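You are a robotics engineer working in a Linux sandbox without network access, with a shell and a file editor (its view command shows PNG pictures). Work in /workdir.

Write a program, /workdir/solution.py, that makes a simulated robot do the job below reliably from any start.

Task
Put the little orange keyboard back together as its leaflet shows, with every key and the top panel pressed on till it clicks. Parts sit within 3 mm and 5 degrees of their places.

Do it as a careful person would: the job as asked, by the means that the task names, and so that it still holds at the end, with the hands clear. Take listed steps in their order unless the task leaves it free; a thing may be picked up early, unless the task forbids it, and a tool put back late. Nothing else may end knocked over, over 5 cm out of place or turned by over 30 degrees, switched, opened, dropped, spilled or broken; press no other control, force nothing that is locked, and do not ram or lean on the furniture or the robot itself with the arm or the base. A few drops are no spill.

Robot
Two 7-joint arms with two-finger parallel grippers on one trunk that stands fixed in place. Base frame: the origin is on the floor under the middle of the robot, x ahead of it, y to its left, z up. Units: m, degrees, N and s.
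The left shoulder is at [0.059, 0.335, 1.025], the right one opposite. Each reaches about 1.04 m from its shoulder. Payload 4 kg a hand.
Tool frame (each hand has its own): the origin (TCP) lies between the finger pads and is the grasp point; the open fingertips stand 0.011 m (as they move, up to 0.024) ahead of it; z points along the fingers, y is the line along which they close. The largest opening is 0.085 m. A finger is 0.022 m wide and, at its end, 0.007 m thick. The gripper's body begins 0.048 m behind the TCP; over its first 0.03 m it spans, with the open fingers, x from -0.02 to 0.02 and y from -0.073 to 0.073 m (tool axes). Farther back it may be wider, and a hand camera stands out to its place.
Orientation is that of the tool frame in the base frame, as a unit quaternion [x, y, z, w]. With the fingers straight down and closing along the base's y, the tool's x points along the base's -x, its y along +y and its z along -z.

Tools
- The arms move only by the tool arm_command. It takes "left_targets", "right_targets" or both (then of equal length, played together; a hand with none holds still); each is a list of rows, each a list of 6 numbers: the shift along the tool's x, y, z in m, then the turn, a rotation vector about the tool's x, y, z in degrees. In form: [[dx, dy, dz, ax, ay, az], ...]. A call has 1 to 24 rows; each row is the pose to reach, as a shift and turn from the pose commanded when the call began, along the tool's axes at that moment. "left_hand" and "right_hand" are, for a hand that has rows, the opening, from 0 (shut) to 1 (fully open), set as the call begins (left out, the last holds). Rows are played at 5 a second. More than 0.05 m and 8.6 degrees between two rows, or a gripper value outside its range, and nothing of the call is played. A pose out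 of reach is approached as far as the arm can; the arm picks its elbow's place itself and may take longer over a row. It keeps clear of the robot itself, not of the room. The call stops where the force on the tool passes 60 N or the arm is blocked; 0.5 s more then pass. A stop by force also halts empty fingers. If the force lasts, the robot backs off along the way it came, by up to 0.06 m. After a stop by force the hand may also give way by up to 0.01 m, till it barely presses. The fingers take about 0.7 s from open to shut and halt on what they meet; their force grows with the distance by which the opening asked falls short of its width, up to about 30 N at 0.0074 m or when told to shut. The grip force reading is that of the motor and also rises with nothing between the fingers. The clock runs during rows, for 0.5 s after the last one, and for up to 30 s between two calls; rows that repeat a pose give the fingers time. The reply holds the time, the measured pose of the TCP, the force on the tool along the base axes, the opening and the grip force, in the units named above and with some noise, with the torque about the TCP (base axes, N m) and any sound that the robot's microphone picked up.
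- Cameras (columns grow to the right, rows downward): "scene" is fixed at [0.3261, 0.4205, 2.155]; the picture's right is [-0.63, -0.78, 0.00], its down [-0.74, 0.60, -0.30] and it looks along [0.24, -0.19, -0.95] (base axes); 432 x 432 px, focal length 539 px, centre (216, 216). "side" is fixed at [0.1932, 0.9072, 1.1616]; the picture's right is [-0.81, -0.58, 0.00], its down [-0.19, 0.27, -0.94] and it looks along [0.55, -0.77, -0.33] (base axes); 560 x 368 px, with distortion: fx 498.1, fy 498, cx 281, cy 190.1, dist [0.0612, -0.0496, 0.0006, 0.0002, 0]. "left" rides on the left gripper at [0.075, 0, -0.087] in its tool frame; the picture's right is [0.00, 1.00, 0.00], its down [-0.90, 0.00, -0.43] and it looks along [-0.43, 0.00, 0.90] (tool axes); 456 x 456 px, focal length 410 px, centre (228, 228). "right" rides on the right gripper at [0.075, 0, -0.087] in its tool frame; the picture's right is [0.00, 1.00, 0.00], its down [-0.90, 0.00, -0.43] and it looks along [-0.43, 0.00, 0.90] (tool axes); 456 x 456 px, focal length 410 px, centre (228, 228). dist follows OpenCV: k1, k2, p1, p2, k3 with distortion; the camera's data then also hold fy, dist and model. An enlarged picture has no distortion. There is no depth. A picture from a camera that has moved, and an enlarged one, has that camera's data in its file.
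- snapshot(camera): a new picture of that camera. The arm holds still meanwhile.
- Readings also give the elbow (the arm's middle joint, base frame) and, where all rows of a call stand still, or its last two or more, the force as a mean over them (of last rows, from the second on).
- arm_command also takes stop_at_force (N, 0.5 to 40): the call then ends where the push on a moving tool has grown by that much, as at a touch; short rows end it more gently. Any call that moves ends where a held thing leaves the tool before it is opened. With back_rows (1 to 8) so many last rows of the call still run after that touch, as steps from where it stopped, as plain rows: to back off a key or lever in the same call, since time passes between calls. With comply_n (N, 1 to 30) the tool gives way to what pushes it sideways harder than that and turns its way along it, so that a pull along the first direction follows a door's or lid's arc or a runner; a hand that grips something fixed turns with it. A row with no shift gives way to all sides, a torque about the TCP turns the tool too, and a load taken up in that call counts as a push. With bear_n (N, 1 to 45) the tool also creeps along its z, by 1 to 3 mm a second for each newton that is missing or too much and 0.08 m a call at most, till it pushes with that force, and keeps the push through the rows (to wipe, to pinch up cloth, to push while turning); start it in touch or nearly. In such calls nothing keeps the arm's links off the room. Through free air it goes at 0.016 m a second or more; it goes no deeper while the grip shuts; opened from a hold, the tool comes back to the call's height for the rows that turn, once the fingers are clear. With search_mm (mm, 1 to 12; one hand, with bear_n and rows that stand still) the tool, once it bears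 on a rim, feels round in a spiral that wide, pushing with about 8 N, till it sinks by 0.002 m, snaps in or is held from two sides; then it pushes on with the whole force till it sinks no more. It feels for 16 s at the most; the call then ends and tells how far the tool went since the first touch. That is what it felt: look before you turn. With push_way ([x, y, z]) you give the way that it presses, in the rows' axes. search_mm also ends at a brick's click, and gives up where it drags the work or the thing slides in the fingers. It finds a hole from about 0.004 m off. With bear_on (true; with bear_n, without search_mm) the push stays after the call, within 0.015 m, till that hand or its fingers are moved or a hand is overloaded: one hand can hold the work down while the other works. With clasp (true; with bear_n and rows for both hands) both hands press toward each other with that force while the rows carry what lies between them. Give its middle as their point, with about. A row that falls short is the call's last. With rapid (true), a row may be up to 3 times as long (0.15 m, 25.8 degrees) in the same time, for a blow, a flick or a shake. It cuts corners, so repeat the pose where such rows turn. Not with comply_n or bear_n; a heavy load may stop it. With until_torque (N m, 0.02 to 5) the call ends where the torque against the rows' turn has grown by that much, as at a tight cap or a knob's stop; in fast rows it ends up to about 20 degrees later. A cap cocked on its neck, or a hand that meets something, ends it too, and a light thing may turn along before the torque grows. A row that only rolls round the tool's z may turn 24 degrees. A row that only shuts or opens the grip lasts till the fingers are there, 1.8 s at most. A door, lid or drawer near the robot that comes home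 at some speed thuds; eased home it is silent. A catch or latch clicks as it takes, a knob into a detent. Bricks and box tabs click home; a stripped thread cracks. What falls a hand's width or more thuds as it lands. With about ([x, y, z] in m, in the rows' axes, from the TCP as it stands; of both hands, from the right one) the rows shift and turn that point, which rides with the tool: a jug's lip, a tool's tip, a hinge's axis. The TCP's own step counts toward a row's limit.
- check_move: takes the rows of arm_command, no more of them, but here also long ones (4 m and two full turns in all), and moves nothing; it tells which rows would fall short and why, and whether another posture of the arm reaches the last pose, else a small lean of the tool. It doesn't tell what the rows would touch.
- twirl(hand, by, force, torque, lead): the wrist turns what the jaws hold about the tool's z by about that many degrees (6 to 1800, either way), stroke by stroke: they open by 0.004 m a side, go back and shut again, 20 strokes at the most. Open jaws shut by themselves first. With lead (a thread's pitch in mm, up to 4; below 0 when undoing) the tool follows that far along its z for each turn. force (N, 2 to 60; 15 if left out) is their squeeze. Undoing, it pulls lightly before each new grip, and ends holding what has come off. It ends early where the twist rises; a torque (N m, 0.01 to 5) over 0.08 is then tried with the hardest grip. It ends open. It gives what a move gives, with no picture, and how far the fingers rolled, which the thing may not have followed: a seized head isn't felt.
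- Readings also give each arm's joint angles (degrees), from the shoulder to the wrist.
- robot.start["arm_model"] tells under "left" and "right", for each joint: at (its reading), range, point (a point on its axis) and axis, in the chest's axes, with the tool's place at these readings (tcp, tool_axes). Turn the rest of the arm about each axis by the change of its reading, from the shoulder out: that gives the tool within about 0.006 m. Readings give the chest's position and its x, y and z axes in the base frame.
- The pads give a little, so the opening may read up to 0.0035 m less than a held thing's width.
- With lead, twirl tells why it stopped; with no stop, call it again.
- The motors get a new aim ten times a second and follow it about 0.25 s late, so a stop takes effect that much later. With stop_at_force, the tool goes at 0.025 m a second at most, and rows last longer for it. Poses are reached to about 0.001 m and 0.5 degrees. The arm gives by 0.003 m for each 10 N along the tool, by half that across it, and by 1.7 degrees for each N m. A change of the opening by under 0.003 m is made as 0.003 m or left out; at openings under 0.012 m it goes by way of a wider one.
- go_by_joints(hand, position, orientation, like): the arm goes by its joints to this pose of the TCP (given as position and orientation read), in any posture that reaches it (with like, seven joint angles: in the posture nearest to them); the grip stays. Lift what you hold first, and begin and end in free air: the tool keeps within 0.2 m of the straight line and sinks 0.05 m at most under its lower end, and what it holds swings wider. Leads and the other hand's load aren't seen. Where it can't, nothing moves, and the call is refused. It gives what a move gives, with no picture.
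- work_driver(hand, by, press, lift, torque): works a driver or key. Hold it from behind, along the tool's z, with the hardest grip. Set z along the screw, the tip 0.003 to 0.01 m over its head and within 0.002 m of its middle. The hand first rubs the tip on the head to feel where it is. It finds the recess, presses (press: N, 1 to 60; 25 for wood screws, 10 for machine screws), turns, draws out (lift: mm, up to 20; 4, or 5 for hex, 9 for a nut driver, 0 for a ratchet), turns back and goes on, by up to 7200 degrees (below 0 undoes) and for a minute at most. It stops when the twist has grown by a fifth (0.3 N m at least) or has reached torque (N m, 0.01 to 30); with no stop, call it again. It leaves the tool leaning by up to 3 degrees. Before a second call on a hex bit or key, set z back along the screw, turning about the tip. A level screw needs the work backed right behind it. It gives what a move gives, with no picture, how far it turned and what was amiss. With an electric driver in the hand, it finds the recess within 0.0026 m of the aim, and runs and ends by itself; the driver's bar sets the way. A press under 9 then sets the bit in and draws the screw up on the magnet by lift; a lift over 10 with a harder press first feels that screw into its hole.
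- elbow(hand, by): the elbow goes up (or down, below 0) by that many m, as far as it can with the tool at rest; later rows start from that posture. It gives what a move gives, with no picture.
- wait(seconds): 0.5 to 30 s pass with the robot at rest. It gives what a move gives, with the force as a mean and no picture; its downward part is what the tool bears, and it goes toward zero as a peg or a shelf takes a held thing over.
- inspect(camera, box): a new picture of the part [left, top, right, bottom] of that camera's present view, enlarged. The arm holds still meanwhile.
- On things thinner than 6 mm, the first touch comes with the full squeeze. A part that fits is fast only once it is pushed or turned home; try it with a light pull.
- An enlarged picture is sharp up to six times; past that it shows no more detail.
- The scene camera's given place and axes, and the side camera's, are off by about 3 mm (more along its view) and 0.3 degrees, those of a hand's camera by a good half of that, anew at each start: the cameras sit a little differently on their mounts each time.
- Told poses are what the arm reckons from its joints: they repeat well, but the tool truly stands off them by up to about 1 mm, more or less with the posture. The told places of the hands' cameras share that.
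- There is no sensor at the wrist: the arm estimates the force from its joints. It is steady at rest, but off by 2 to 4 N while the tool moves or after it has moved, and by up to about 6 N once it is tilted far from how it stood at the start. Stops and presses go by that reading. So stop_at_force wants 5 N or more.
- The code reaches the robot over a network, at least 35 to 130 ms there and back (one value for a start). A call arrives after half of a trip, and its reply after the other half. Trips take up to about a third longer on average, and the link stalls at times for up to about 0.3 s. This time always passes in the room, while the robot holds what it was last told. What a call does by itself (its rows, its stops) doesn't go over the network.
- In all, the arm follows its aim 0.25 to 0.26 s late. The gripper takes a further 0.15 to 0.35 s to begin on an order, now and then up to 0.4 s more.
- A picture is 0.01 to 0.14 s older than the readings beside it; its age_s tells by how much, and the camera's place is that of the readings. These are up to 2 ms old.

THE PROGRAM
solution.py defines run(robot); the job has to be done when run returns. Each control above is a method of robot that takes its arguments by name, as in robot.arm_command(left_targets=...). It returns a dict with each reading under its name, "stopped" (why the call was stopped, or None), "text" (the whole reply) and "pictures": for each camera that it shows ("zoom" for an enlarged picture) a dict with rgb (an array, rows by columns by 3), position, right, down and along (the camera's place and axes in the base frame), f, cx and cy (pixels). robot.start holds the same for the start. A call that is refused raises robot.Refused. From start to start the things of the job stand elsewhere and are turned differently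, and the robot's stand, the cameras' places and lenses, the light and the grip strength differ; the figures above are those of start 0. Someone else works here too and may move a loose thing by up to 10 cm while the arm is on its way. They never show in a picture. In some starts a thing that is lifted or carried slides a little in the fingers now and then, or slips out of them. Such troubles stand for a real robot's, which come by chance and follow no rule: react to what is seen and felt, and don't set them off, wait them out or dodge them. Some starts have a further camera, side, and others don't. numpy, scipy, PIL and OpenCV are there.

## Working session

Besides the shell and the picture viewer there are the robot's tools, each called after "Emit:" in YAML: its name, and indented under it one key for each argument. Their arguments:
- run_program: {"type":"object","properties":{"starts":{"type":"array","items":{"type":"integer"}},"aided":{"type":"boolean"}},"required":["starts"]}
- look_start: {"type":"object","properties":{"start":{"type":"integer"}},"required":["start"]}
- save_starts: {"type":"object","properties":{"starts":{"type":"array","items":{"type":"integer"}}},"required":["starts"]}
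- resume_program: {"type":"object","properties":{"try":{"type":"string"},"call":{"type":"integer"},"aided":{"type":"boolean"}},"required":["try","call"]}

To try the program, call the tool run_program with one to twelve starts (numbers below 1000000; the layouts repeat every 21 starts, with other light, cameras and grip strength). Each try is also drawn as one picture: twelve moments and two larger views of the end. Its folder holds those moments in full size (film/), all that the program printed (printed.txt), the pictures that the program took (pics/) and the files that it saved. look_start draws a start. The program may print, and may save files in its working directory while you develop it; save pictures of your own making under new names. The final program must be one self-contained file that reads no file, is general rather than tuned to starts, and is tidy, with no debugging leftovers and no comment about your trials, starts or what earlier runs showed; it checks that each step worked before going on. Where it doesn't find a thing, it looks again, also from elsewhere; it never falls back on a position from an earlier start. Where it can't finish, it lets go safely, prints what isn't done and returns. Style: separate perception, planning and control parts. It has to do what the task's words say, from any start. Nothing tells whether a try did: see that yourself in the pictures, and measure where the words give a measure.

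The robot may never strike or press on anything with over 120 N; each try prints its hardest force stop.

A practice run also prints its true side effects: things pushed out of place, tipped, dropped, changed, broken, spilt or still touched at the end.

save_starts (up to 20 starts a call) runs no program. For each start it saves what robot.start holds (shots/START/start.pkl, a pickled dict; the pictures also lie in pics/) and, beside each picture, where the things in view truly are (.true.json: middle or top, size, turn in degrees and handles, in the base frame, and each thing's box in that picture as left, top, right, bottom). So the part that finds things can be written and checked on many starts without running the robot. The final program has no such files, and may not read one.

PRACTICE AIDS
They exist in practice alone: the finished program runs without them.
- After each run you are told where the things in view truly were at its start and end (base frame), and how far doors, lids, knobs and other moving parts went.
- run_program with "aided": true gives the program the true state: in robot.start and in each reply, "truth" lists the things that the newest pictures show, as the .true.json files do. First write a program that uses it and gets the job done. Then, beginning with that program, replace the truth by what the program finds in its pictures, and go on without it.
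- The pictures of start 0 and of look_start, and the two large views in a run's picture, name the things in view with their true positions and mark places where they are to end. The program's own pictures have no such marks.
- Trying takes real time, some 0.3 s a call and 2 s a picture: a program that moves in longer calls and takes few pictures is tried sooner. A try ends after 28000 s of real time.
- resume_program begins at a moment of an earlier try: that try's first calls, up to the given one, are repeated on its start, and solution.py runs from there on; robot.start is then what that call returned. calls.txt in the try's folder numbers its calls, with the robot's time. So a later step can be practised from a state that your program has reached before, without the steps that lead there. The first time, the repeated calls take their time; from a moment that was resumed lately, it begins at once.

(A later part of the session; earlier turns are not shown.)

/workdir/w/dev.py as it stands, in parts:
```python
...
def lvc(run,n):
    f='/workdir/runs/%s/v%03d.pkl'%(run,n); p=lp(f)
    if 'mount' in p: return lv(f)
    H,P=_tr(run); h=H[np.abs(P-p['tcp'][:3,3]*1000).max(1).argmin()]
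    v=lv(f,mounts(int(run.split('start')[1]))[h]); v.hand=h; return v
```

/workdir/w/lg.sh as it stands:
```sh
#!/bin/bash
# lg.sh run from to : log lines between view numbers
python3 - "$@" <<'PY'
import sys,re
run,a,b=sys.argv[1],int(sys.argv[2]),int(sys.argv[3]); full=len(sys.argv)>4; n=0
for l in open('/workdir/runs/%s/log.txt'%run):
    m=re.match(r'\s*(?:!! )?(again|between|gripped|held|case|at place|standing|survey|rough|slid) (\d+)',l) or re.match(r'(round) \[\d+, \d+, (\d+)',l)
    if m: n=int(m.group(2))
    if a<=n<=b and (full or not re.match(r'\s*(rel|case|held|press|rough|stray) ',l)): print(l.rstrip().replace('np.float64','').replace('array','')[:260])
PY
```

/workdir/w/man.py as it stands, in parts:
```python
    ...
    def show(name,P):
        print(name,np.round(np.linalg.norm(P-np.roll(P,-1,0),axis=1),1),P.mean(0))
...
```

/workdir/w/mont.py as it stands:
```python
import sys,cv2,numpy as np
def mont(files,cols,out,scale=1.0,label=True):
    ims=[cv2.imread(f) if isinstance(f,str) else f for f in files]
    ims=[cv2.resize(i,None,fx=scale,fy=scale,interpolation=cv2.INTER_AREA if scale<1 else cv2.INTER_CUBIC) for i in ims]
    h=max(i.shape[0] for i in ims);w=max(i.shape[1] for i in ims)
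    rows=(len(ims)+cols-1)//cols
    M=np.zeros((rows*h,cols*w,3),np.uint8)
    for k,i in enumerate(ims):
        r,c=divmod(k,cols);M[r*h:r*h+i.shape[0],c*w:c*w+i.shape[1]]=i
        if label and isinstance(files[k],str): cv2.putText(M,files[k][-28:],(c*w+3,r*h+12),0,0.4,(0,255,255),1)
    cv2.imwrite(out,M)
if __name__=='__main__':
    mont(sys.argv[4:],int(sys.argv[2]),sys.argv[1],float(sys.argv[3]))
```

```bash
cd /workdir; ls runs | tail -20; cat w/dev.py; bash w/lg.sh 036_start28 1 130 full | cut -c1-230 | head -150
```

```text
032_start21
032_start24
032_start27
032_start35
032_start37
032_start40
033_start1
033_start16
033_start17
033_start2
033_start5
033_start8
034_start8
035_start2
036_start22
036_start23
036_start25
036_start26
036_start28
036_start29
import sys,pickle,glob,json,time,os
_src=''.join(open(f).read() for f in sorted(glob.glob('/workdir/src/[0-8]*.py')))
exec(compile(_src,'/workdir/w/_all.py','exec')); open('/workdir/w/_all.py','w').write(_src)
np.set_printoptions(precision=2,suppress=True,linewidth=170)
sys.path.insert(0,'/workdir/w')
from mont import mont
def lp(f): return pickle.load(open(f,'rb'))
def mmdeg(T):
    t=untwist(T); return np.r_[t[:3]*1000,np.degrees(t[3:])]
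def draw(view,items,s=2,others=()):
    im=cv2.resize(view.rgb[...,::-1].astype(np.uint8),None,fx=s,fy=s,interpolation=cv2.INTER_CUBIC)
    for shape,pose in items:
        m=EdgeModel([view],shape,pose,others)
        if len(m.counts)<2: continue
        off,clear=m.measure(pose,1.5)
        for p,o,c in zip(m.shown[0].lay(pose)[0],off,clear):
            cv2.circle(im,tuple(np.round(((p+.5)*s-.5)*8).astype(int)),9,(0,255,0) if c>.3 and abs(o)<1.2 else (0,0,255),-1,cv2.LINE_AA,3)
    cs,_=cv2.findContours(cv2.resize(view.free,None,fx=s,fy=s,interpolation=0),cv2.RETR_LIST,cv2.CHAIN_APPROX_NONE); cv2.drawContours(im,cs,-1,(255,120,0),1)
    return im
def lv(f,mount=None):
    p=lp(f); p['rgb']=cv2.imdecode(p['rgb'],1); v=View(p,p['tcp'],p.get('mount',CAMERA_MOUNT@shift(z=p.get('ahead',0))) if mount is None else mount,p['opening']); v.n=f[-7:-4]; v.truth=p['truth']; v.tcp=p['tcp']; v.opening=p['opening']
    if isinstance(v.truth,dict): v.truth=v.truth['things']
    return v
def rectify(v,pose,z,xr,yr,s=5,grid=10):
    X,Y=np.meshgrid(np.arange(xr[1],xr[0],-1/s),np.arange(yr[1],yr[0],-1/s),indexing='ij')
    P=apply(pose,np.dstack([X,Y,np.full_like(X,z)])/1000)
    px=v.project(P).astype(np.float32); im=cv2.remap(v.rgb,px[...,0],px[...,1],cv2.INTER_CUBIC).clip(0,255).astype(np.uint8)[...,::-1].copy()
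    for x in range(int(np.ceil(xr[0]/grid))*grid,xr[1],grid):
        for y in range(int(np.ceil(yr[0]/grid))*grid,yr[1],grid):
            cv2.drawMarker(im,(int((yr[1]-y)*s),int((xr[1]-x)*s)),(255,255,0) if x and y else (0,0,255),0,5)
    return im
def optshape(mk,q,obs,iters=5,prior=1.0,spread=None,reach=2.5):
    q=np.array(q,float);n=len(q);q0=q.copy(); spread=ON_TABLE if spread is None else spread
    obs=[(v,P,P) for v,P in obs]
    for it in range(iters):
        sh=mk(q); D=[]
        for i in range(n):
            s2=mk(q+np.eye(n)[i]*0.002); s3=mk(q-np.eye(n)[i]*0.002)
            D.append((s2.points-sh.points)/0.002 if len(s2.points)==len(sh.points) else (sh.points-s3.points)/0.002)
        A=np.eye(n)*prior;b=prior*(q0-q);R=[];SU=[]
        for j,(v,P,P0) in enumerate(obs):
            f=fit_pose(v,sh,flat(P[0,3],P[1,3],P0[2,3],yaw_of(P)),spread); P=f.pose; obs[j]=(v,P,P0); SU.append(f.support)
            m=EdgeModel(v,sh,P); o,c,S=m.measure(P,reach)
            idx=[np.argmin(np.linalg.norm(sh.points-p,axis=1)) for p in m.points]
            J=np.stack([(S[:,:3]*d[idx]).sum(1) for d in D],1); w=c/(1+(o/0.8)**2)
            N=S.T@(S*w[:,None])+np.diag(1/spread**2); K=S.T@(J*w[:,None]); Ni=np.linalg.inv(N)
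            A+=J.T@(J*w[:,None])-K.T@Ni@K; b+=J.T@(w*o)-K.T@Ni@(S.T@(w*o)-untwist(inverse(flat(P[0,3],P[1,3],P0[2,3],yaw_of(P)))@P)/spread**2); R.append(np.sqrt(np.average(o**2,weights=c)))
        q=q+np.linalg.solve(A,b); print(q,'rms %.2f sup %.2f z %.1f'%(np.mean(R),np.mean(SU),np.mean([(P[2,3]-P0[2,3]) for v,P,P0 in obs])*1000))
    return q,[(v,P) for v,P,_ in obs]
def log(*a): print(*[('%.3f' % x if isinstance(x, (float, np.floating)) else x) for x in a])
def assembly(n):
    a=SHAPES['case']
    for k,p in [(k,p) for k,ps in LEAFLET for p in ps][:n]: a=a.joined(SHAPES[k].moved(p))
    return a

import functools,re
@functools.lru_cache(None)
def mounts(start):
    st=lp('/workdir/shots/%d/start.pkl'%start); out={}
    for h in ('left','right'):
        T=shift(*st[h+'_position']); T[:3,:3]=Rotation.from_quat(st[h+'_orientation']).as_matrix()
        m=true_mount(st['pictures'][h],T,st[h+'_gripper_width']); out[h[0]]=m[0] if isinstance(m,tuple) else m
    return out
@functools.lru_cache(None)
def _tr(run):
    W=[l.replace('[',' ').replace(']',' ').split() for l in open('/workdir/runs/%s/trace.txt'%run)]
    return [w[1] for w in W],np.array([w[2:5] for w in W],float)
def lvc(run,n):
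    f='/workdir/runs/%s/v%03d.pkl'%(run,n); p=lp(f)
    if 'mount' in p: return lv(f)
    H,P=_tr(run); h=H[np.abs(P-p['tcp'][:3,3]*1000).max(1).argmin()]
    v=lv(f,mounts(int(run.split('start')[1]))[h]); v.hand=h; return v
survey 1 0.740 0.080 ['board', 'black key', 'black key', 'black key', 'black key', 'black key', 'C key', 'C key', 'D key', 'D key', 'D key', 'E key', 'E key', 'end key', 'panel']
survey 2 0.740 0.280 ['black key', 'black key', 'black key', 'black key', 'black key', 'C key', 'C key', 'D key', 'D key', 'D key', 'E key', 'E key', 'panel']
survey 3 0.740 0.480 ['black key', 'black key', 'black key', 'black key', 'black key', 'C key', 'C key', 'D key', 'D key', 'D key', 'E key', 'E key', 'panel']
      posture left inf 0.500 [-5.65 17.56 -0.02 92.13  0.01 70.31  5.61]
      posture right inf 0.500 [ 22.06  35.4    0.17  56.45  10.11  64.71 -24.36]
survey 4 0.740 -0.120 ['black key', 'black key', 'black key', 'black key', 'black key']
survey 5 0.740 -0.320 []
      posture right inf 0.500 [ 19.06  44.82   1.54  83.98  40.26  16.5  -53.69]
      ! 62.700 None stopped in row 3 (right hand): the force on the tool changed by as muc []
table right 739.924 738.817 [ 0.78 -0.16  0.77]
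      posture right inf 0.500 [-5.61 17.58 -0.02 92.11  0.01 70.31  5.6 ]
take board [830.54 316.08 739.92] -84.766 left cost 1.750 skew -35 [-20.    0.    3.2] room 8.347
      posture left inf 0.500 [ 23.95  68.84  18.54  34.48  28.52  70.19 -86.84]
   again 7 board ('board', ([-0.16, -1.38,  0.  , -0.02,  0.03,  0.09]), (0.98))
   between 8 [ 0.42  0.01 -0.41 -0.05 -0.28  0.07] [-0.21  0.19  0.56 -0.07  0.12 -0.05] 0.961
      !! 87.300 stopped in row 1 (left hand): the held thing left the tool; the commanded pose is now the measured one
      ! 87.300 None stopped in row 1 (left hand): the held thing left the tool; the comman []
   gripped 9 [ 0.81  0.73  0.03  0.01 -0.1   1.69] 0.964
      !! 95.900 stopped in row 5 (left hand): the held thing left the tool; the commanded pose is now the measured one
      ! 95.900 None stopped in row 5 (left hand): the held thing left the tool; the comman []
   !! slip board [817.06 276.96 800.18] from [840.4  313.97 740.17]
      posture left inf 0.500 [ 4.98 45.78  0.07 64.61  2.98 44.31 -6.63]
   rough 10 board [((0.13), -313), ((0.49), -143), ((0.49), -260), ((0.38), -106), ((0.47), -32), ((0.38), -58), ((0.44), -51), ((0.32), -626)]
   stray board [898.4  183.81 746.35] ypr [93.36  0.16 10.36] 0.474 -32.412
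   stray board [898.4  183.81 746.35] ypr [93.36  0.16 10.36] 0.474 -32.412
   stray board [898.4  183.81 746.35] ypr [93.36  0.16 10.36] 0.474 -32.412
   rough 11 board [((0.13), -313), ((0.23), -401), ((0.34), -170), ((0.17), -257), ((0.24), -300), ((0.18), -280), ((0.25), -219), ((0.49), -7)]
   stray board [900.84 184.5  741.42] ypr [-86.73  -0.56  -6.74] 0.502 1.450
   stray board [900.84 184.5  741.42] ypr [-86.73  -0.56  -6.74] 0.502 1.450
   stray board [900.84 184.5  741.42] ypr [-86.73  -0.56  -6.74] 0.502 1.450
   rough 12 board [((0.13), -313), ((0.51), -428), ((0.37), -662), ((0.46), -28), ((0.47), -420), ((0.24), -361), ((0.43), -243), ((0.38), -66)]
   stray board [902.66 116.85 759.4 ] ypr [-94.27   9.7   -0.24] 0.481 -22.021
   stray board [902.66 116.85 759.4 ] ypr [-94.27   9.7   -0.24] 0.481 -22.021
   stray board [902.66 116.85 759.4 ] ypr [-94.27   9.7   -0.24] 0.481 -22.021
round [10, 11, 12] board [817.06 276.96 800.18] ['board'] []
survey 13 0.787 0.277 ['board']
survey 14 0.740 0.280 ['board']
survey 15 0.800 0.180 ['board']
      posture left inf 0.500 [-4.88 44.8  -0.03 38.75 -2.16 71.12  5.07]
survey 16 0.830 0.380 ['board']
      posture left inf 0.500 [ 25.73  38.11   0.19  51.35  11.45  67.75 -27.84]
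survey 17 0.740 0.080 ['board']
      posture left inf 0.500 [ 7.35 10.41  0.04 94.31  4.09 50.11 -9.27]
survey 18 0.600 0.280 ['board']
      posture left inf 0.500 [-16.43  32.26  -0.13  61.76  -7.78  61.69  18.53]
survey 19 0.740 0.480 ['board']
      posture left 1.207 0.500 [-11.14  49.29  39.56  34.37 -43.17  80.5   32.37]
survey 20 0.800 0.560 ['board']
      posture left inf 0.500 [ 33.51  19.99   0.22  81.27  16.05  58.12 -39.38]
survey 21 0.600 0.080 ['board']
      posture left inf 0.500 [-22.03  13.78  -0.12  89.99 -11.52  53.    26.94]
survey 22 0.600 0.480 ['board']
      posture right inf 0.500 [ 22.06  35.4    0.17  56.25  10.1   64.9  -24.32]
survey 23 0.740 -0.120 ['board']
survey 24 0.600 -0.120 ['board']
      posture right inf 0.500 [ 12.62  41.27   0.09  45.51   5.7   68.43 -13.47]
survey 25 0.800 -0.200 ['board']
survey 26 0.740 -0.320 ['board']
survey 27 0.600 -0.320 ['board']
      posture right inf 0.500 [-8.71 43.72 -0.06 40.86 -3.89 70.3   9.18]
survey 28 0.820 -0.420 ['board']
      posture right inf 0.500 [-5.61 17.58 -0.02 92.11  0.01 70.31  5.6 ]
      posture left inf 0.500 [ 5.25 41.74  0.09 72.7   3.38 40.29 -7.31]
   rough 29 board [((0.41), -135), ((0.32), -147), ((0.46), -83), ((0.28), -554), ((0.36), -495), ((0.29), -240), ((0.31), -89)]
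   stray board [903.48 183.19 735.77] ypr [93.5  -0.08  5.75] 0.452 -78.831
   stray board [903.48 183.19 735.77] ypr [93.5  -0.08  5.75] 0.452 -78.831
   stray board [903.48 183.19 735.77] ypr [93.5  -0.08  5.75] 0.452 -78.831
   rough 30 board [((0.28), -540), ((0.22), -271), ((0.27), -594), ((0.42), -150), ((0.18), -264), ((0.21), -788), ((0.27), -233)]
   stray board [901.16 196.46 738.17] ypr [94.6  -2.36  8.34] 0.417 -150.163
   stray board [901.16 196.46 738.17] ypr [94.6  -2.36  8.34] 0.417 -150.163
   stray board [901.16 196.46 738.17] ypr [94.6  -2.36  8.34] 0.417 -150.163
   rough 31 board [((0.48), -25), ((0.4), -79), ((0.34), -104), ((0.38), -91), ((0.31), -799), ((0.37), -90), ((0.41), -562)]
   stray board [906.21 132.76 736.72] ypr [93.38 -0.04  4.34] 0.475 -24.826
   stray board [906.21 132.76 736.72] ypr [93.38 -0.04  4.34] 0.475 -24.826
   stray board [906.21 132.76 736.72] ypr [93.38 -0.04  4.34] 0.475 -24.826
round [29, 30, 31] board [787.06 276.96] ['board'] []
   rough 32 board [((0.34), -292), ((0.3), -157), ((0.52), -14), ((0.32), -187), ((0.22), -42), ((0.47), -22), ((0.45), -29)]
   stray board [904.62 184.57 764.1 ] ypr [93.19  0.59 11.59] 0.559 -13.399
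   stray board [904.62 184.57 764.1 ] ypr [93.19  0.59 11.59] 0.559 -13.399
   stray board [904.62 184.57 764.1 ] ypr [93.19  0.59 11.59] 0.559 -13.399
   rough 33 board [((0.32), -325), ((0.26), -197), ((0.33), -204), ((0.22), -440), ((0.28), -400), ((0.21), -249), ((0.19), -253)]
   stray board [786.29 304.43 748.29] ypr [54.22  1.68 19.12] 0.301 -169.095
   stray board [786.29 304.43 748.29] ypr [54.22  1.68 19.12] 0.301 -169.095
   stray board [786.29 304.43 748.29] ypr [54.22  1.68 19.12] 0.301 -169.095
   rough 34 board [((0.35), -794), ((0.3), -188), ((0.21), -284), ((0.19), -149), ((0.16), -293), ((0.27), -420), ((0.36), -51)]
   stray board [615.69 126.53 763.  ] ypr [86.42 -5.42 -2.75] 0.364 -50.858
   stray board [615.69 126.53 763.  ] ypr [86.42 -5.42 -2.75] 0.364 -50.858
   stray board [615.69 126.53 763.  ] ypr [86.42 -5.42 -2.75] 0.364 -50.858
round [32, 33, 34] board [740. 280.] ['board'] []
   rough 35 board [((0.46), -123), ((0.43), -148), ((0.47), -26), ((0.48), -82), ((0.39), -87), ((0.42), -78), ((0.46), -127)]
   stray board [902.03 156.31 741.59] ypr [92.41  2.21  7.38] 0.472 -22.841
   stray board [902.03 156.31 741.59] ypr [92.41  2.21  7.38] 0.472 -22.841
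   stray board [902.03 156.31 741.59] ypr [92.41  2.21  7.38] 0.472 -22.841
   rough 36 board [((0.48), -19), ((0.46), -289), ((0.45), -425), ((0.38), -114), ((0.25), -162), ((0.46), -175), ((0.42), -77)]
   stray board [901.44 183.96 739.56] ypr [93.29  0.34  6.27] 0.478 -18.937
   stray board [901.44 183.96 739.56] ypr [93.29  0.34  6.27] 0.478 -18.937
   stray board [901.44 183.96 739.56] ypr [93.29  0.34  6.27] 0.478 -18.937
   rough 37 board [((0.47), -18), ((0.47), -338), ((0.45), -378), ((0.44), -59), ((0.4), -75), ((0.42), -56), ((0.48), -175)]
   stray board [909.01  41.87 741.09] ypr [92.86  1.01  6.91] 0.484 -9.087
   stray board [909.01  41.87 741.09] ypr [92.86  1.01  6.91] 0.484 -9.087
   stray board [909.01  41.87 741.09] ypr [92.86  1.01  6.91] 0.484 -9.087
round [35, 36, 37] board [800. 180.] ['board'] []
      posture left inf 0.500 [-4.9  47.61 -0.07 60.91 -2.8  46.18  6.33]
   rough 38 board [((0.19), -124), ((0.24), -84), ((0.11), -261), ((0.24), -231), ((0.35), -176), ((0.33), -656), ((0.2), -97)]
   stray board [968.19 244.52 754.69] ypr [156.32   7.9   -2.85] 0.239 -83.618
   stray board [968.19 244.52 754.69] ypr [156.32   7.9   -2.85] 0.239 -83.618
   stray board [968.19 244.52 754.69] ypr [156.32   7.9   -2.85] 0.239 -83.618
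   rough 39 board [((0.32), -377), ((0.15), -294), ((0.09), -449), ((0.17), -230), ((0.06), -383), ((0.21), -675), ((0.06), -390)]
   stray board [788.32 307.21 751.74] ypr [54.8  -1.57 30.82] 0.289 -137.230
   stray board [788.32 307.21 751.74] ypr [54.8  -1.57 30.82] 0.289 -137.230
   stray board [788.32 307.21 751.74] ypr [54.8  -1.57 30.82] 0.289 -137.230
   rough 40 board [((0.31), -142), ((0.44), -17), ((0.41), -18), ((0.47), -51), ((0.48), -182), ((0.19), -156), ((0.2), -198)]
   stray board [894.7  180.23 758.3 ] ypr [89.58 11.44 14.2 ] 0.438 -16.957
   stray board [894.7  180.23 758.3 ] ypr [89.58 11.44 14.2 ] 0.438 -16.957
   stray board [894.7  180.23 758.3 ] ypr [89.58 11.44 14.2 ] 0.438 -16.957
round [38, 39, 40] board [830. 380.] ['board'] []
      posture left inf 0.500 [ 25.85  42.75   0.37  70.68  15.03  44.39 -34.36]
   rough 41 board [((0.76), -51), ((0.61), 60), ((0.42), -64), ((0.55), -117), ((0.49), -16), ((0.48), -145), ((0.45), -102)]
   stray board [609.77  88.67 756.08] ypr [ 88.28  -0.13 -12.15] 0.613 59.739
   stray board [609.77  88.67 756.08] ypr [ 88.28  -0.13 -12.15] 0.613 59.739
   stray board [609.77  88.67 756.08] ypr [ 88.28  -0.13 -12.15] 0.613 59.739
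   rough 42 board [((0.61), -377), ((0.55), 5), ((0.67), -21), ((0.44), -127), ((0.45), -66), ((0.26), -52), ((0.47), -184)]
   stray board [613.54 105.43 763.02] ypr [ 85.39  -5.96 -12.05] 0.555 5.385
   stray board [613.54 105.43 763.02] ypr [ 85.39  -5.96 -12.05] 0.555 5.385
   stray board [613.54 105.43 763.02] ypr [ 85.39  -5.96 -12.05] 0.555 5.385
   rough 43 board [((0.46), -452), ((0.5), -154), ((0.41), -57), ((0.67), -39), ((0.47), -184), ((0.38), -138), ((0.69), -82)]
   stray board [600.29  59.8  747.83] ypr [ 88.77   0.63 -17.72] 0.666 -38.701
   stray board [600.29  59.8  747.83] ypr [ 88.77   0.63 -17.72] 0.666 -38.701
   stray board [600.29  59.8  747.83] ypr [ 88.77   0.63 -17.72] 0.666 -38.701
round [41, 42, 43] board [740.  80.] ['board'] []
      posture left inf 0.500 [  7.48  20.38   0.2  111.64   7.89  22.94 -13.91]
   rough 44 board [((0.36), -491), ((0.24), -287), ((0.16), -844), ((0.38), -47), ((0.15), -791), ((0.14), -219), ((0.27), -252)]
   stray board [698.59 194.24 771.52] ypr [177.93   5.14  -3.07] 0.381 -47.403
   stray board [698.59 194.24 771.52] ypr [177.93   5.14  -3.07] 0.381 -47.403
   stray board [698.59 194.24 771.52] ypr [177.93   5.14  -3.07] 0.381 -47.403
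   rough 45 board [((0.15), -682), ((0.17), -238), ((0.34), -152), ((0.24), -529), ((0.27), -191), ((0.13), -214), ((0.19), -666)]
   stray board [690.05 184.51 735.29] ypr [179.43   2.99  -1.26] 0.336 -151.972
   stray board [689.66 193.23 760.68] ypr [ 1.3  -9.78  7.76] 0.384 -128.549
   stray board [689.66 193.23 760.68] ypr [ 1.3  -9.78  7.76] 0.384 -128.549
   rough 46 board [((0.36), -232), ((0.34), -70), ((0.49), -176), ((0.66), -49), ((0.45), -110), ((0.48), -6), ((0.6), -157)]
   stray board [598.68 101.87 777.85] ypr [86.87  7.48 -9.06] 0.481 -5.590
   stray board [598.68 101.87 777.85] ypr [86.87  7.48 -9.06] 0.481 -5.590
   stray board [598.68 101.87 777.85] ypr [86.87  7.48 -9.06] 0.481 -5.590
round [44, 45, 46] board [600. 280.] ['board'] []
      posture left inf 0.500 [-16.53  38.2   -0.29  79.65 -10.95  38.14  23.5 ]
      posture left 1.250 0.500 [-14.4   38.15  17.43  81.09 -32.58  42.92  46.55]
   rough 47 board [((0.31), -106), ((0.35), -308), ((0.31), -103), ((0.35), -147), ((0.28), -277), ((0.27), -114), ((0.25), -133)]
   stray board [804.84 349.51 770.86] ypr [58.01 -6.36 14.54] 0.315 -103.027
   stray board [804.84 349.51 770.86] ypr [58.01 -6.36 14.54] 0.315 -103.027
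   stray board [804.84 349.51 770.86] ypr [58.01 -6.36 14.54] 0.315 -103.027Traceback (most recent call last):
  File "<stdin>", line 6, in <module>
BrokenPipeError: [Errno 32] Broken pipe
```

```bash
cd /workdir; cat w/mont.py; ls runs/036_start28 | head -20; cat runs/036_start28/printed.txt | head -30; cat runs/036_start29/printed.txt | head -30
```

```text
import sys,cv2,numpy as np
def mont(files,cols,out,scale=1.0,label=True):
    ims=[cv2.imread(f) if isinstance(f,str) else f for f in files]
    ims=[cv2.resize(i,None,fx=scale,fy=scale,interpolation=cv2.INTER_AREA if scale<1 else cv2.INTER_CUBIC) for i in ims]
    h=max(i.shape[0] for i in ims);w=max(i.shape[1] for i in ims)
    rows=(len(ims)+cols-1)//cols
    M=np.zeros((rows*h,cols*w,3),np.uint8)
    for k,i in enumerate(ims):
        r,c=divmod(k,cols);M[r*h:r*h+i.shape[0],c*w:c*w+i.shape[1]]=i
        if label and isinstance(files[k],str): cv2.putText(M,files[k][-28:],(c*w+3,r*h+12),0,0.4,(0,255,255),1)
    cv2.imwrite(out,M)
if __name__=='__main__':
    mont(sys.argv[4:],int(sys.argv[2]),sys.argv[1],float(sys.argv[3]))
calls.txt
film
film.png
log.txt
pics
printed.txt
solution.py
trace.txt
v001.pkl
v002.pkl
v003.pkl
v004.pkl
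v005.pkl
v006.pkl
v007.pkl
v008.pkl
v009.pkl
v010.pkl
v011.pkl
v012.pkl
8       !! 87.300 stopped in row 1 (left hand): the held thing left the tool; the commanded pose is now the measured one
drops at [1, 2, 3, 5, 8, 9, 10, 12, 13]
9       !! 95.900 stopped in row 5 (left hand): the held thing left the tool; the commanded pose is now the measured one
9    !! slip board [817.06 276.96 800.18] from [840.4  313.97 740.17]
49 TROUBLE the board left the fingers
117 TROUBLE the board doesn't lie as it did
Not finished: no board is to be seen. Still to be put on: board, black key, black key, black key, black key, black key, C key, C key, D key, D key, D key, E key, E key, end key, panel.
drops at [2, 3, 4, 5, 7, 8, 9, 10, 12]
9       !! 108.800 stopped in row 6 (left hand): the held thing left the tool; the commanded pose is now the measured one
9    !! slip board [863.43 321.44 800.39] from [900.28 385.84 740.52]
76 TROUBLE the board left the fingers
Not finished: no board is to be seen. Still to be put on: board, black key, black key, black key, black key, black key, C key, C key, D key, D key, D key, E key, E key, end key, panel.
```

```bash
cd /workdir; rm -f w/a.png; cat > w/show.py <<'E'
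# show.py run n1 n2 ... : montage of views
from dev import *
run=sys.argv[1]; ims=[]
for n in sys.argv[2:]:
    v=lvc(run,int(n)); im=v.rgb[...,::-1].astype(np.uint8).copy(); cv2.putText(im,n,(4,16),0,0.6,(0,255,255),2); ims.append(im)
mont(ims,3,'/workdir/w/a.png',1.0)
E
cd w; python3 show.py 036_start28 8 9 10 11 12 14
```

```text
(no output)
```

View /workdir/w/a.png

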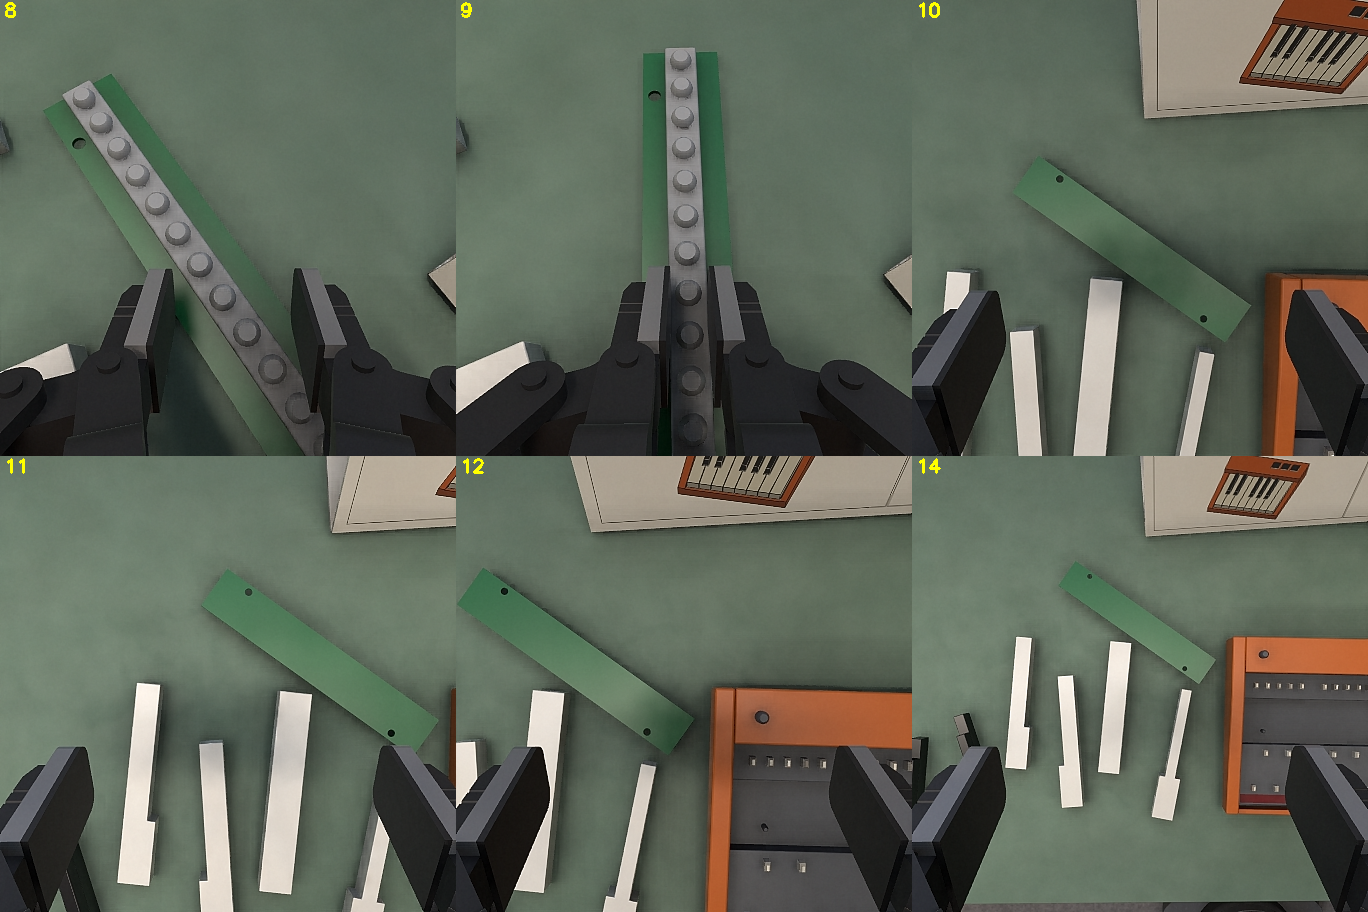

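```bash
cd /workdir/w; rm -f a.png; python3 show.py 036_start29 8 9 10 11 12 14; grep -n "" ../runs/036_start29/trace.txt | sed -n 22,45p | cut -c1-200;  grep -n "" ../runs/036_start28/trace.txt | sed -n 22,42p | cut -c1-200; grep -l "slip board" ../runs/*/log.txt; grep -h "!! slip" ../runs/*/log.txt | wc -l;  grep  "!! slip" ../runs/*/log.txt | cut -c1-150
```

```text
22:  68.2 r [ 573 -160  765] yaw 0 w 0.0 J [ 19  48 -13 123 -45 -38  22] E [ 36 -24 131] F [-1  0  3] touch_down feel_table persist
23:  69.0 r [ 574 -160  765] yaw 0 w 0.0 J [ 19  48 -14 123 -45 -38  22] E [ 36 -24 131] F [-2 -1  6] nudge touch_down feel_table
24:  70.0 r [ 574 -160  793] yaw 0 w 0.0 J [ 20  43 -12 123 -49 -33  26] E [ 33 -24 133] F [ 0  0 -1] nudge feel_table persist
25:  71.6 r [ 573 -160  849] yaw 0 w 0.0 J [ 24  34  -6 123 -59 -24  36] E [ 28 -24 138] F [ 0  0 -1] rise_to travel look_down
26:  74.5 r [ 550 -161  987] yaw 0 w 85.2 J [  -3   22  -38  102 -142  -43  125] E [ 21 -34 142] F [0 0 0] travel look_down feel_table
27:  84.1 r [ 481 -370 1011] yaw 0 w 85.2 J [-5 18  1 92  0 70  6] E [ 19 -35 143] F [ 1  1 -1] travel park use
28:  84.9 r [ 481 -370 1010] yaw 0 w 85.2 J [-5 18  1 92  0 70  6] E [ 19 -35 143] F [ 2  1 -1] travel park use
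29:  93.5 l [880 410 890] yaw -47 w 85.2 J [-12  74  41  26  96 -77 -97] E [ 45  42 114] F [-2  0  0] travel take persist
30:  95.4 l [880 409 848] yaw -47 w 35.2 J [-12  76  40  29  95 -75 -93] E [ 46  42 112] F [0 0 2] travel take
31:  97.0 l [880 408 797] yaw -47 w 35.2 J [-11  80  39  30  93 -72 -89] E [ 47  42 109] F [-1  0  1] take persist
32:  98.8 l [880 408 768] yaw -47 w 35.2 J [-12  83  39  29  93 -70 -88] E [ 47  42 108] F [-1  0  0] take persist
33: 100.3 l [880 407 769] yaw -46 w 12.8 J [-12  83  39  29  93 -70 -88] E [ 47  42 107] F [-1 -1  1] set_opening take persist
34: 101.5 l [880 408 768] yaw -46 w 35.2 J [-12  83  39  29  93 -70 -88] E [ 47  42 107] F [0 0 2] set_opening take persist
35: 102.7 l [880 408 768] yaw -46 w 13.2 J [-12  83  39  29  93 -70 -88] E [ 47  42 107] F [0 0 2] set_opening take persist
36: 103.9 l [880 408 768] yaw -46 w 35.2 J [-12  83  39  29  93 -70 -88] E [ 47  42 107] F [0 0 2] set_opening take persist
37: 105.3 l [880 408 768] yaw -46 w 12.8 J [-12  83  39  29  93 -70 -88] E [ 47  42 107] F [0 0 2] set_opening grip take
38: 107.1 l [879 408 828] yaw -46 w 12.8 J [-11  78  40  30  94 -74 -92] E [ 46  42 111] F [0 0 0] move_held carry _dropping_carry
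39: 108.8 l [818 300 829] yaw -47 w 0.0 J [  4  65  37  66  91 -65 -74] E [ 44  31 120] F [0 1 1] move_held carry _dropping_carry
40: 110.4 l [818 300 890] yaw -47 w 0.0 J [  5  60  39  64  95 -68 -80] E [ 43  31 123] F [-1  0  0] rise_to travel look_down
41: 119.0 l [833 322 929] yaw 0 w 0.0 J [ 0 53 -2 51  2 52 -2] E [ 39  34 128] F [0 1 0] travel look_down look_round
42: 120.3 l [833 321 928] yaw 0 w 85.2 J [ 0 53 -1 51  2 51 -2] E [ 39  33 128] F [-1  0  0] travel look_down look_round
43: 121.8 l [803 392 930] yaw 0 w 85.2 J [-7 48 -2 60 -1 47  7] E [ 37  37 130] F [-1  0  1] travel look_down look_round
44: 123.7 l [804 250 929] yaw 0 w 85.2 J [ 8 49  3 59  1 47 -8] E [ 37  29 130] F [-1  0  1] travel look_down look_round
45: 155.8 l [ 803  322 1079] yaw 0 w 85.2 J [ 1 45  1 38  0 72  0] E [ 36  33 132] F [1 1 0] travel look_down survey
22:  66.0 r [ 774 -160  849] yaw 0 w 0.0 J [ 23  48   9  86  37  10 -54] E [ 35 -21 130] F [-2  0  1] rise_to travel look_down
23:  67.8 r [ 749 -160  988] yaw 0 w 84.8 J [  9  42 -16  63  24  54 -29] E [ 34 -29 134] F [1 0 0] travel look_down feel_table
24:  73.2 r [ 480 -370 1011] yaw 0 w 84.8 J [-6 18  0 92  0 70  5] E [ 19 -35 143] F [2 2 2] travel park use
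25:  74.0 r [ 481 -370 1011] yaw 0 w 84.8 J [-6 18  0 92  0 70  5] E [ 19 -35 143] F [2 2 2] travel park use
26:  79.8 l [828 288 890] yaw 60 w 85.3 J [ 24  69  20  34  27  70 -86] E [ 42  17 118] F [ 1  1 -1] travel take persist
27:  81.7 l [828 288 848] yaw 59 w 38.0 J [ 25  72  21  37  27  66 -90] E [ 42  17 115] F [1 0 1] travel take
28:  83.3 l [826 289 798] yaw 60 w 38.0 J [ 25  75  21  38  27  62 -93] E [ 43  16 113] F [1 1 0] take persist
29:  85.1 l [826 288 769] yaw 60 w 38.0 J [ 25  78  21  37  27  62 -94] E [ 44  16 111] F [-1  1  2] take persist
30:  87.3 l [826 288 768] yaw 60 w 22.1 J [ 25  78  21  37  27  62 -94] E [ 44  16 111] F [0 0 0] set_opening take persist
31:  88.5 l [826 287 768] yaw 60 w 38.7 J [ 25  78  21  36  27  62 -94] E [ 44  16 111] F [0 0 0] set_opening take persist
32:  90.0 l [826 287 768] yaw 60 w 13.3 J [ 25  78  21  37  27  62 -94] E [ 44  16 111] F [0 0 0] set_opening take persist
33:  91.2 l [826 287 768] yaw 60 w 38.0 J [ 25  78  21  37  27  62 -94] E [ 44  16 111] F [0 0 0] set_opening take persist
34:  92.6 l [826 287 768] yaw 60 w 13.3 J [ 25  78  21  37  27  62 -94] E [ 44  16 111] F [0 0 0] set_opening grip take
35:  94.4 l [826 287 828] yaw 60 w 13.3 J [ 25  73  21  37  26  65 -91] E [ 43  16 115] F [-1  1 -2] move_held carry _dropping_carry
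36:  95.9 l [776 208 828] yaw 60 w 0.0 J [ 34  70  22  44  26  67 -98] E [ 39  11 116] F [ 1 -3  1] move_held carry _dropping_carry
37:  97.5 l [776 209 890] yaw 60 w 0.0 J [ 34  66  22  42  26  72 -93] E [ 38  12 119] F [-1 -1 -1] rise_to travel look_down
38: 102.7 l [787 277 930] yaw 0 w 0.0 J [ 4 46 -1 64  4 45 -8] E [ 36  31 132] F [-1  1 -1] travel look_down look_round
39: 104.0 l [786 276 929] yaw 0 w 84.8 J [ 4 46 -1 65  4 44 -7] E [ 36  31 132] F [ 0  0 -1] travel look_down look_round
40: 105.8 l [757 348 929] yaw 0 w 84.8 J [-4 42 -4 73  3 40  0] E [ 34  35 134] F [ 1 -2 -2] travel look_down look_round
41: 107.7 l [756 206 929] yaw 0 w 84.8 J [ 13  43   2  70   6  42 -16] E [ 34  27 133] F [-2  0 -2] travel look_down look_round
42: 124.1 l [ 757  278 1079] yaw 0 w 84.8 J [ 5 37 -1 54  3 64 -6] E [ 31  31 136] F [ 1 -1 -4] travel look_down survey
../runs/025_start11/log.txt
../runs/033_start16/log.txt
../runs/036_start28/log.txt
../runs/036_start29/log.txt
36
../runs/022_start11/log.txt:   !! slip black key [ 732.59 -368.52  795.25] from [ 731.81 -369.6   740.23]
../runs/022_start4/log.txt:   !! slip black key [714.4  476.95 796.06] from [713.24 476.94 740.26]
../runs/022_start5/log.txt:   !! slip black key [ 722.58 -268.14  795.  ] from [ 723.52 -266.91  740.8 ]
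../runs/025_start11/log.txt:   !! slip board [870.32 319.9  795.52] from [870.6  319.99 740.07]
../runs/025_start11/log.txt:   !! slip black key [751.2  549.87 799.82] from [750.97 550.3  740.03]
../runs/025_start4/log.txt:   !! slip black key [713.11 478.34 799.82] from [712.91 477.54 739.72]
../runs/025_start5/log.txt:   !! slip E key [741.13 371.13 791.86] from [741.5  371.82 739.86]
../runs/027_start4/log.txt:   !! slip D key [690.79 -64.65 797.58] from [690.92 -64.85 740.48]
../runs/027_start6/log.txt:   !! slip black key [599.59 420.52 801.07] from [581.25 468.71 740.89]
../runs/027_start6/log.txt:   !! slip black key [648.32 357.59 801.06] from [610.36 544.11 741.24]
../runs/028_start12/log.txt:   !! slip black key [712.83 559.25 794.47] from [713.43 560.05 739.87]
../runs/028_start12/log.txt:   !! slip E key [ 711.28 -171.49  799.12] from [ 711.48 -171.71  740.42]
../runs/028_start6/log.txt:   !! slip black key [628.79 344.45 801.44] from [581.08 468.49 740.84]
../runs/029_start13/log.txt:   !! slip E key [ 697.18 -165.68  750.97] from [ 697.17 -165.56  740.58]
../runs/029_start13/log.txt:   !! slip E key [ 679.47 -180.02  740.36] from [ 679.47 -180.02  740.36]
../runs/029_start19/log.txt:   !! slip black key [ 690.92 -246.78  800.06] from [ 684.18 -301.3   740.09]
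../runs/029_start19/log.txt:   !! slip D key [ 698.91 -186.73  800.31] from [699.29 -64.9  740.08]
../runs/030_start17/log.txt:   !! slip black key [756.27 554.6  749.7 ] from [756.17 554.6  739.5 ]
../runs/030_start18/log.txt:   !! slip D key [652.23 252.22 745.47] from [652.28 252.22 740.47]
../runs/030_start6/log.txt:   !! slip black key [623.53 261.23 798.11] from [623.43 261.33 748.21]
../runs/030_start6/log.txt:   !! slip C key [699.51 440.22 747.63] from [699.57 440.27 741.13]
../runs/030_start6/log.txt:   !! slip D key [ 704.29 -111.62  800.7 ] from [ 732.4  -230.36  741.74]
../runs/030_start6/log.txt:   !! slip end key [647.08  82.35 786.66] from [647.08  82.35 786.66]
../runs/033_start16/log.txt:   !! slip board [900.49 343.54 745.87] from [900.45 343.57 740.57]
../runs/033_start16/log.txt:   !! slip black key [739.76  30.49 785.93] from [739.91  30.53 769.47]
../runs/033_start16/log.txt:   !! slip black key [758.41 290.48 838.74] from [539.39 253.84 785.73]
../runs/033_start17/log.txt:   !! slip C key [660.23 218.4  799.77] from [684.21 418.36 739.4 ]
../runs/033_start17/log.txt:   !! slip D key [ 679.41 -101.17  744.2 ] from [ 679.38 -101.14  739.19]
../runs/033_start17/log.txt:   !! slip panel [ 860.93 -175.04  798.57] from [ 883.85 -209.23  739.22]
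../runs/033_start5/log.txt:   !! slip D key [717.22 -17.5  799.98] from [ 720.16 -239.21  740.3 ]
../runs/033_start5/log.txt:   !! slip E key [739.32 400.45 800.15] from [741.43 371.39 740.38]
../runs/036_start22/log.txt:   !! slip black key [840.62 260.42 816.33] from [558.46 314.75 789.02]
../runs/036_start25/log.txt:   !! slip black key [680.62 533.61 752.59] from [679.5  513.16 745.52]
../runs/036_start25/log.txt:   !! slip black key [679.87 552.92 754.6 ] from [679.78 552.88 745.5 ]
../runs/036_start28/log.txt:   !! slip board [817.06 276.96 800.18] from [840.4  313.97 740.17]
../runs/036_start29/log.txt:   !! slip board [863.43 321.44 800.39] from [900.28 385.84 740.52]
```

View /workdir/w/a.png

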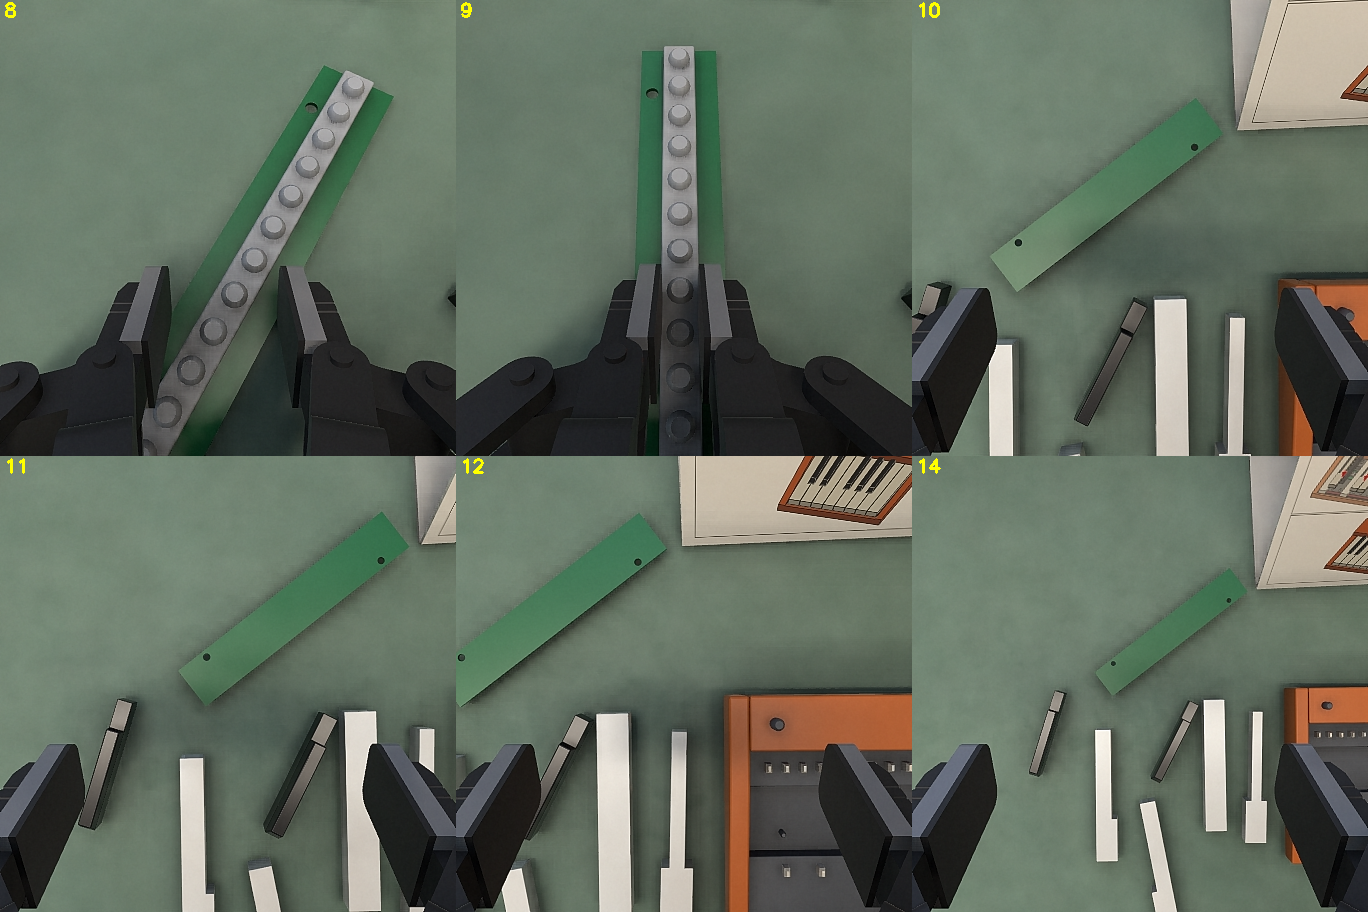

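```bash
cd /workdir; cat w/ed.py w/res.py w/n.py; cat w/t29.py | head -50; sed -n 1,60p runs/036_start28/calls.txt | cut -c1-120
```

```text
def sub(f,a,b):
    f='/workdir/'+f; s=open(f).read(); assert s.count(a)==1,(f,a,s.count(a)); open(f,'w').write(s.replace(a,b))
def cut(f,a,b,new=''):
    "replace from a up to (not including) b"
    f='/workdir/'+f; s=open(f).read(); assert s.count(a)==1,(f,a,s.count(a)); i=s.index(a); j=len(s) if b is None else s.index(b,i+1); open(f,'w').write(s[:i]+new+s[j:])
_init = Job.__init__
def _resumed(self, robot):
    _init(self, robot)
    for kind, place in self.to_do[:DONE]:
        self.bench.assembly = self.bench.assembly.joined(SHAPES[kind].moved(place))
    self.fastened = self.to_do[1:DONE]
    for arm in self.arms.values(): arm.snaps = arm.pops = 0
    self.to_do = self.to_do[DONE:]
Job.__init__ = _resumed
DONE=2
from dev import *
st=lp('../shots/0/start.pkl'); C={h:Chain(st,h) for h in ('left','right')}
for done,case,kind,p,ypr in ((2,(.698,.085,3),'black key',(705.6,54.5,779.6),(-6.3,-.5,-125.6)),(13,(.736,.111,0.3),'end key',(719.2,26.7,782.7),(6.4,-2.8,151.2))):
    b=Bench(); b.table_z=.74; b.assembly=assembly(done); b.ground.open[40:]=True
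    s=Stray(SHAPES[kind].all_round,flat(*np.array(p)/1000,ypr[0])@turn('y',ypr[1])@turn('x',ypr[2]))
    b.things=[Thing(b.assembly,flat(case[0],case[1],.74,case[2])),s]; place=dict(LEAFLET)[kind][-1]
    print(clearance(apply(s.pose,s.shape.points),b.things[:1]))
    for anyhow in (False,True):
        t0=time.time(); m=plan_move(b,s,place,anyhow)
        print(kind,m and (m.hand,round(m.room*1000,1),m.grip.cost,m.grip.width,m.grip.opening,m.grip.axes[:3,3]*1000,m.tool(s.pose)[:3,:3].T,m.goal[:3,3],round(yaw_of(m.goal)),round(roll_of(m.goal))),time.time()-t0)
1 8.0 s go_by_joints
2 8.8 s arm_command
3 16.6 s go_by_joints
4 17.4 s arm_command
5 20.2 s go_by_joints
6 21.2 s arm_command
7 21.3 s snapshot
8 29.7 s arm_command
9 29.9 s snapshot
10 35.5 s arm_command
11 35.6 s snapshot
12 40.2 s go_by_joints
13 41.1 s arm_command
14 43.9 s go_by_joints
15 44.7 s arm_command
16 44.8 s snapshot
17 51.7 s arm_command
18 52.5 s arm_command
19 52.6 s snapshot
20 58.3 s go_by_joints
21 60.4 s arm_command
22 62.7 s arm_command
23 63.6 s arm_command
24 64.6 s arm_command
25 66.0 s arm_command
26 67.8 s arm_command
27 68.2 s snapshot
28 73.2 s go_by_joints
29 74.0 s arm_command
30 79.8 s go_by_joints
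31 81.7 s arm_command
32 81.8 s snapshot
33 83.3 s arm_command
34 85.1 s arm_command
35 85.2 s snapshot
36 87.3 s arm_command
37 88.5 s arm_command
38 90.0 s arm_command
39 91.2 s arm_command
40 92.6 s arm_command
41 92.7 s snapshot
42 94.4 s arm_command
43 95.9 s arm_command
44 97.5 s arm_command
45 102.7 s go_by_joints
46 104.0 s arm_command
47 104.2 s snapshot
48 105.8 s arm_command
49 105.9 s snapshot
50 107.7 s arm_command
51 107.8 s snapshot
52 124.1 s arm_command
53 124.2 s snapshot
54 128.4 s arm_command
55 128.7 s snapshot
56 134.4 s arm_command
57 134.6 s snapshot
58 139.7 s go_by_joints
59 140.5 s arm_command
60 141.3 s arm_command
```

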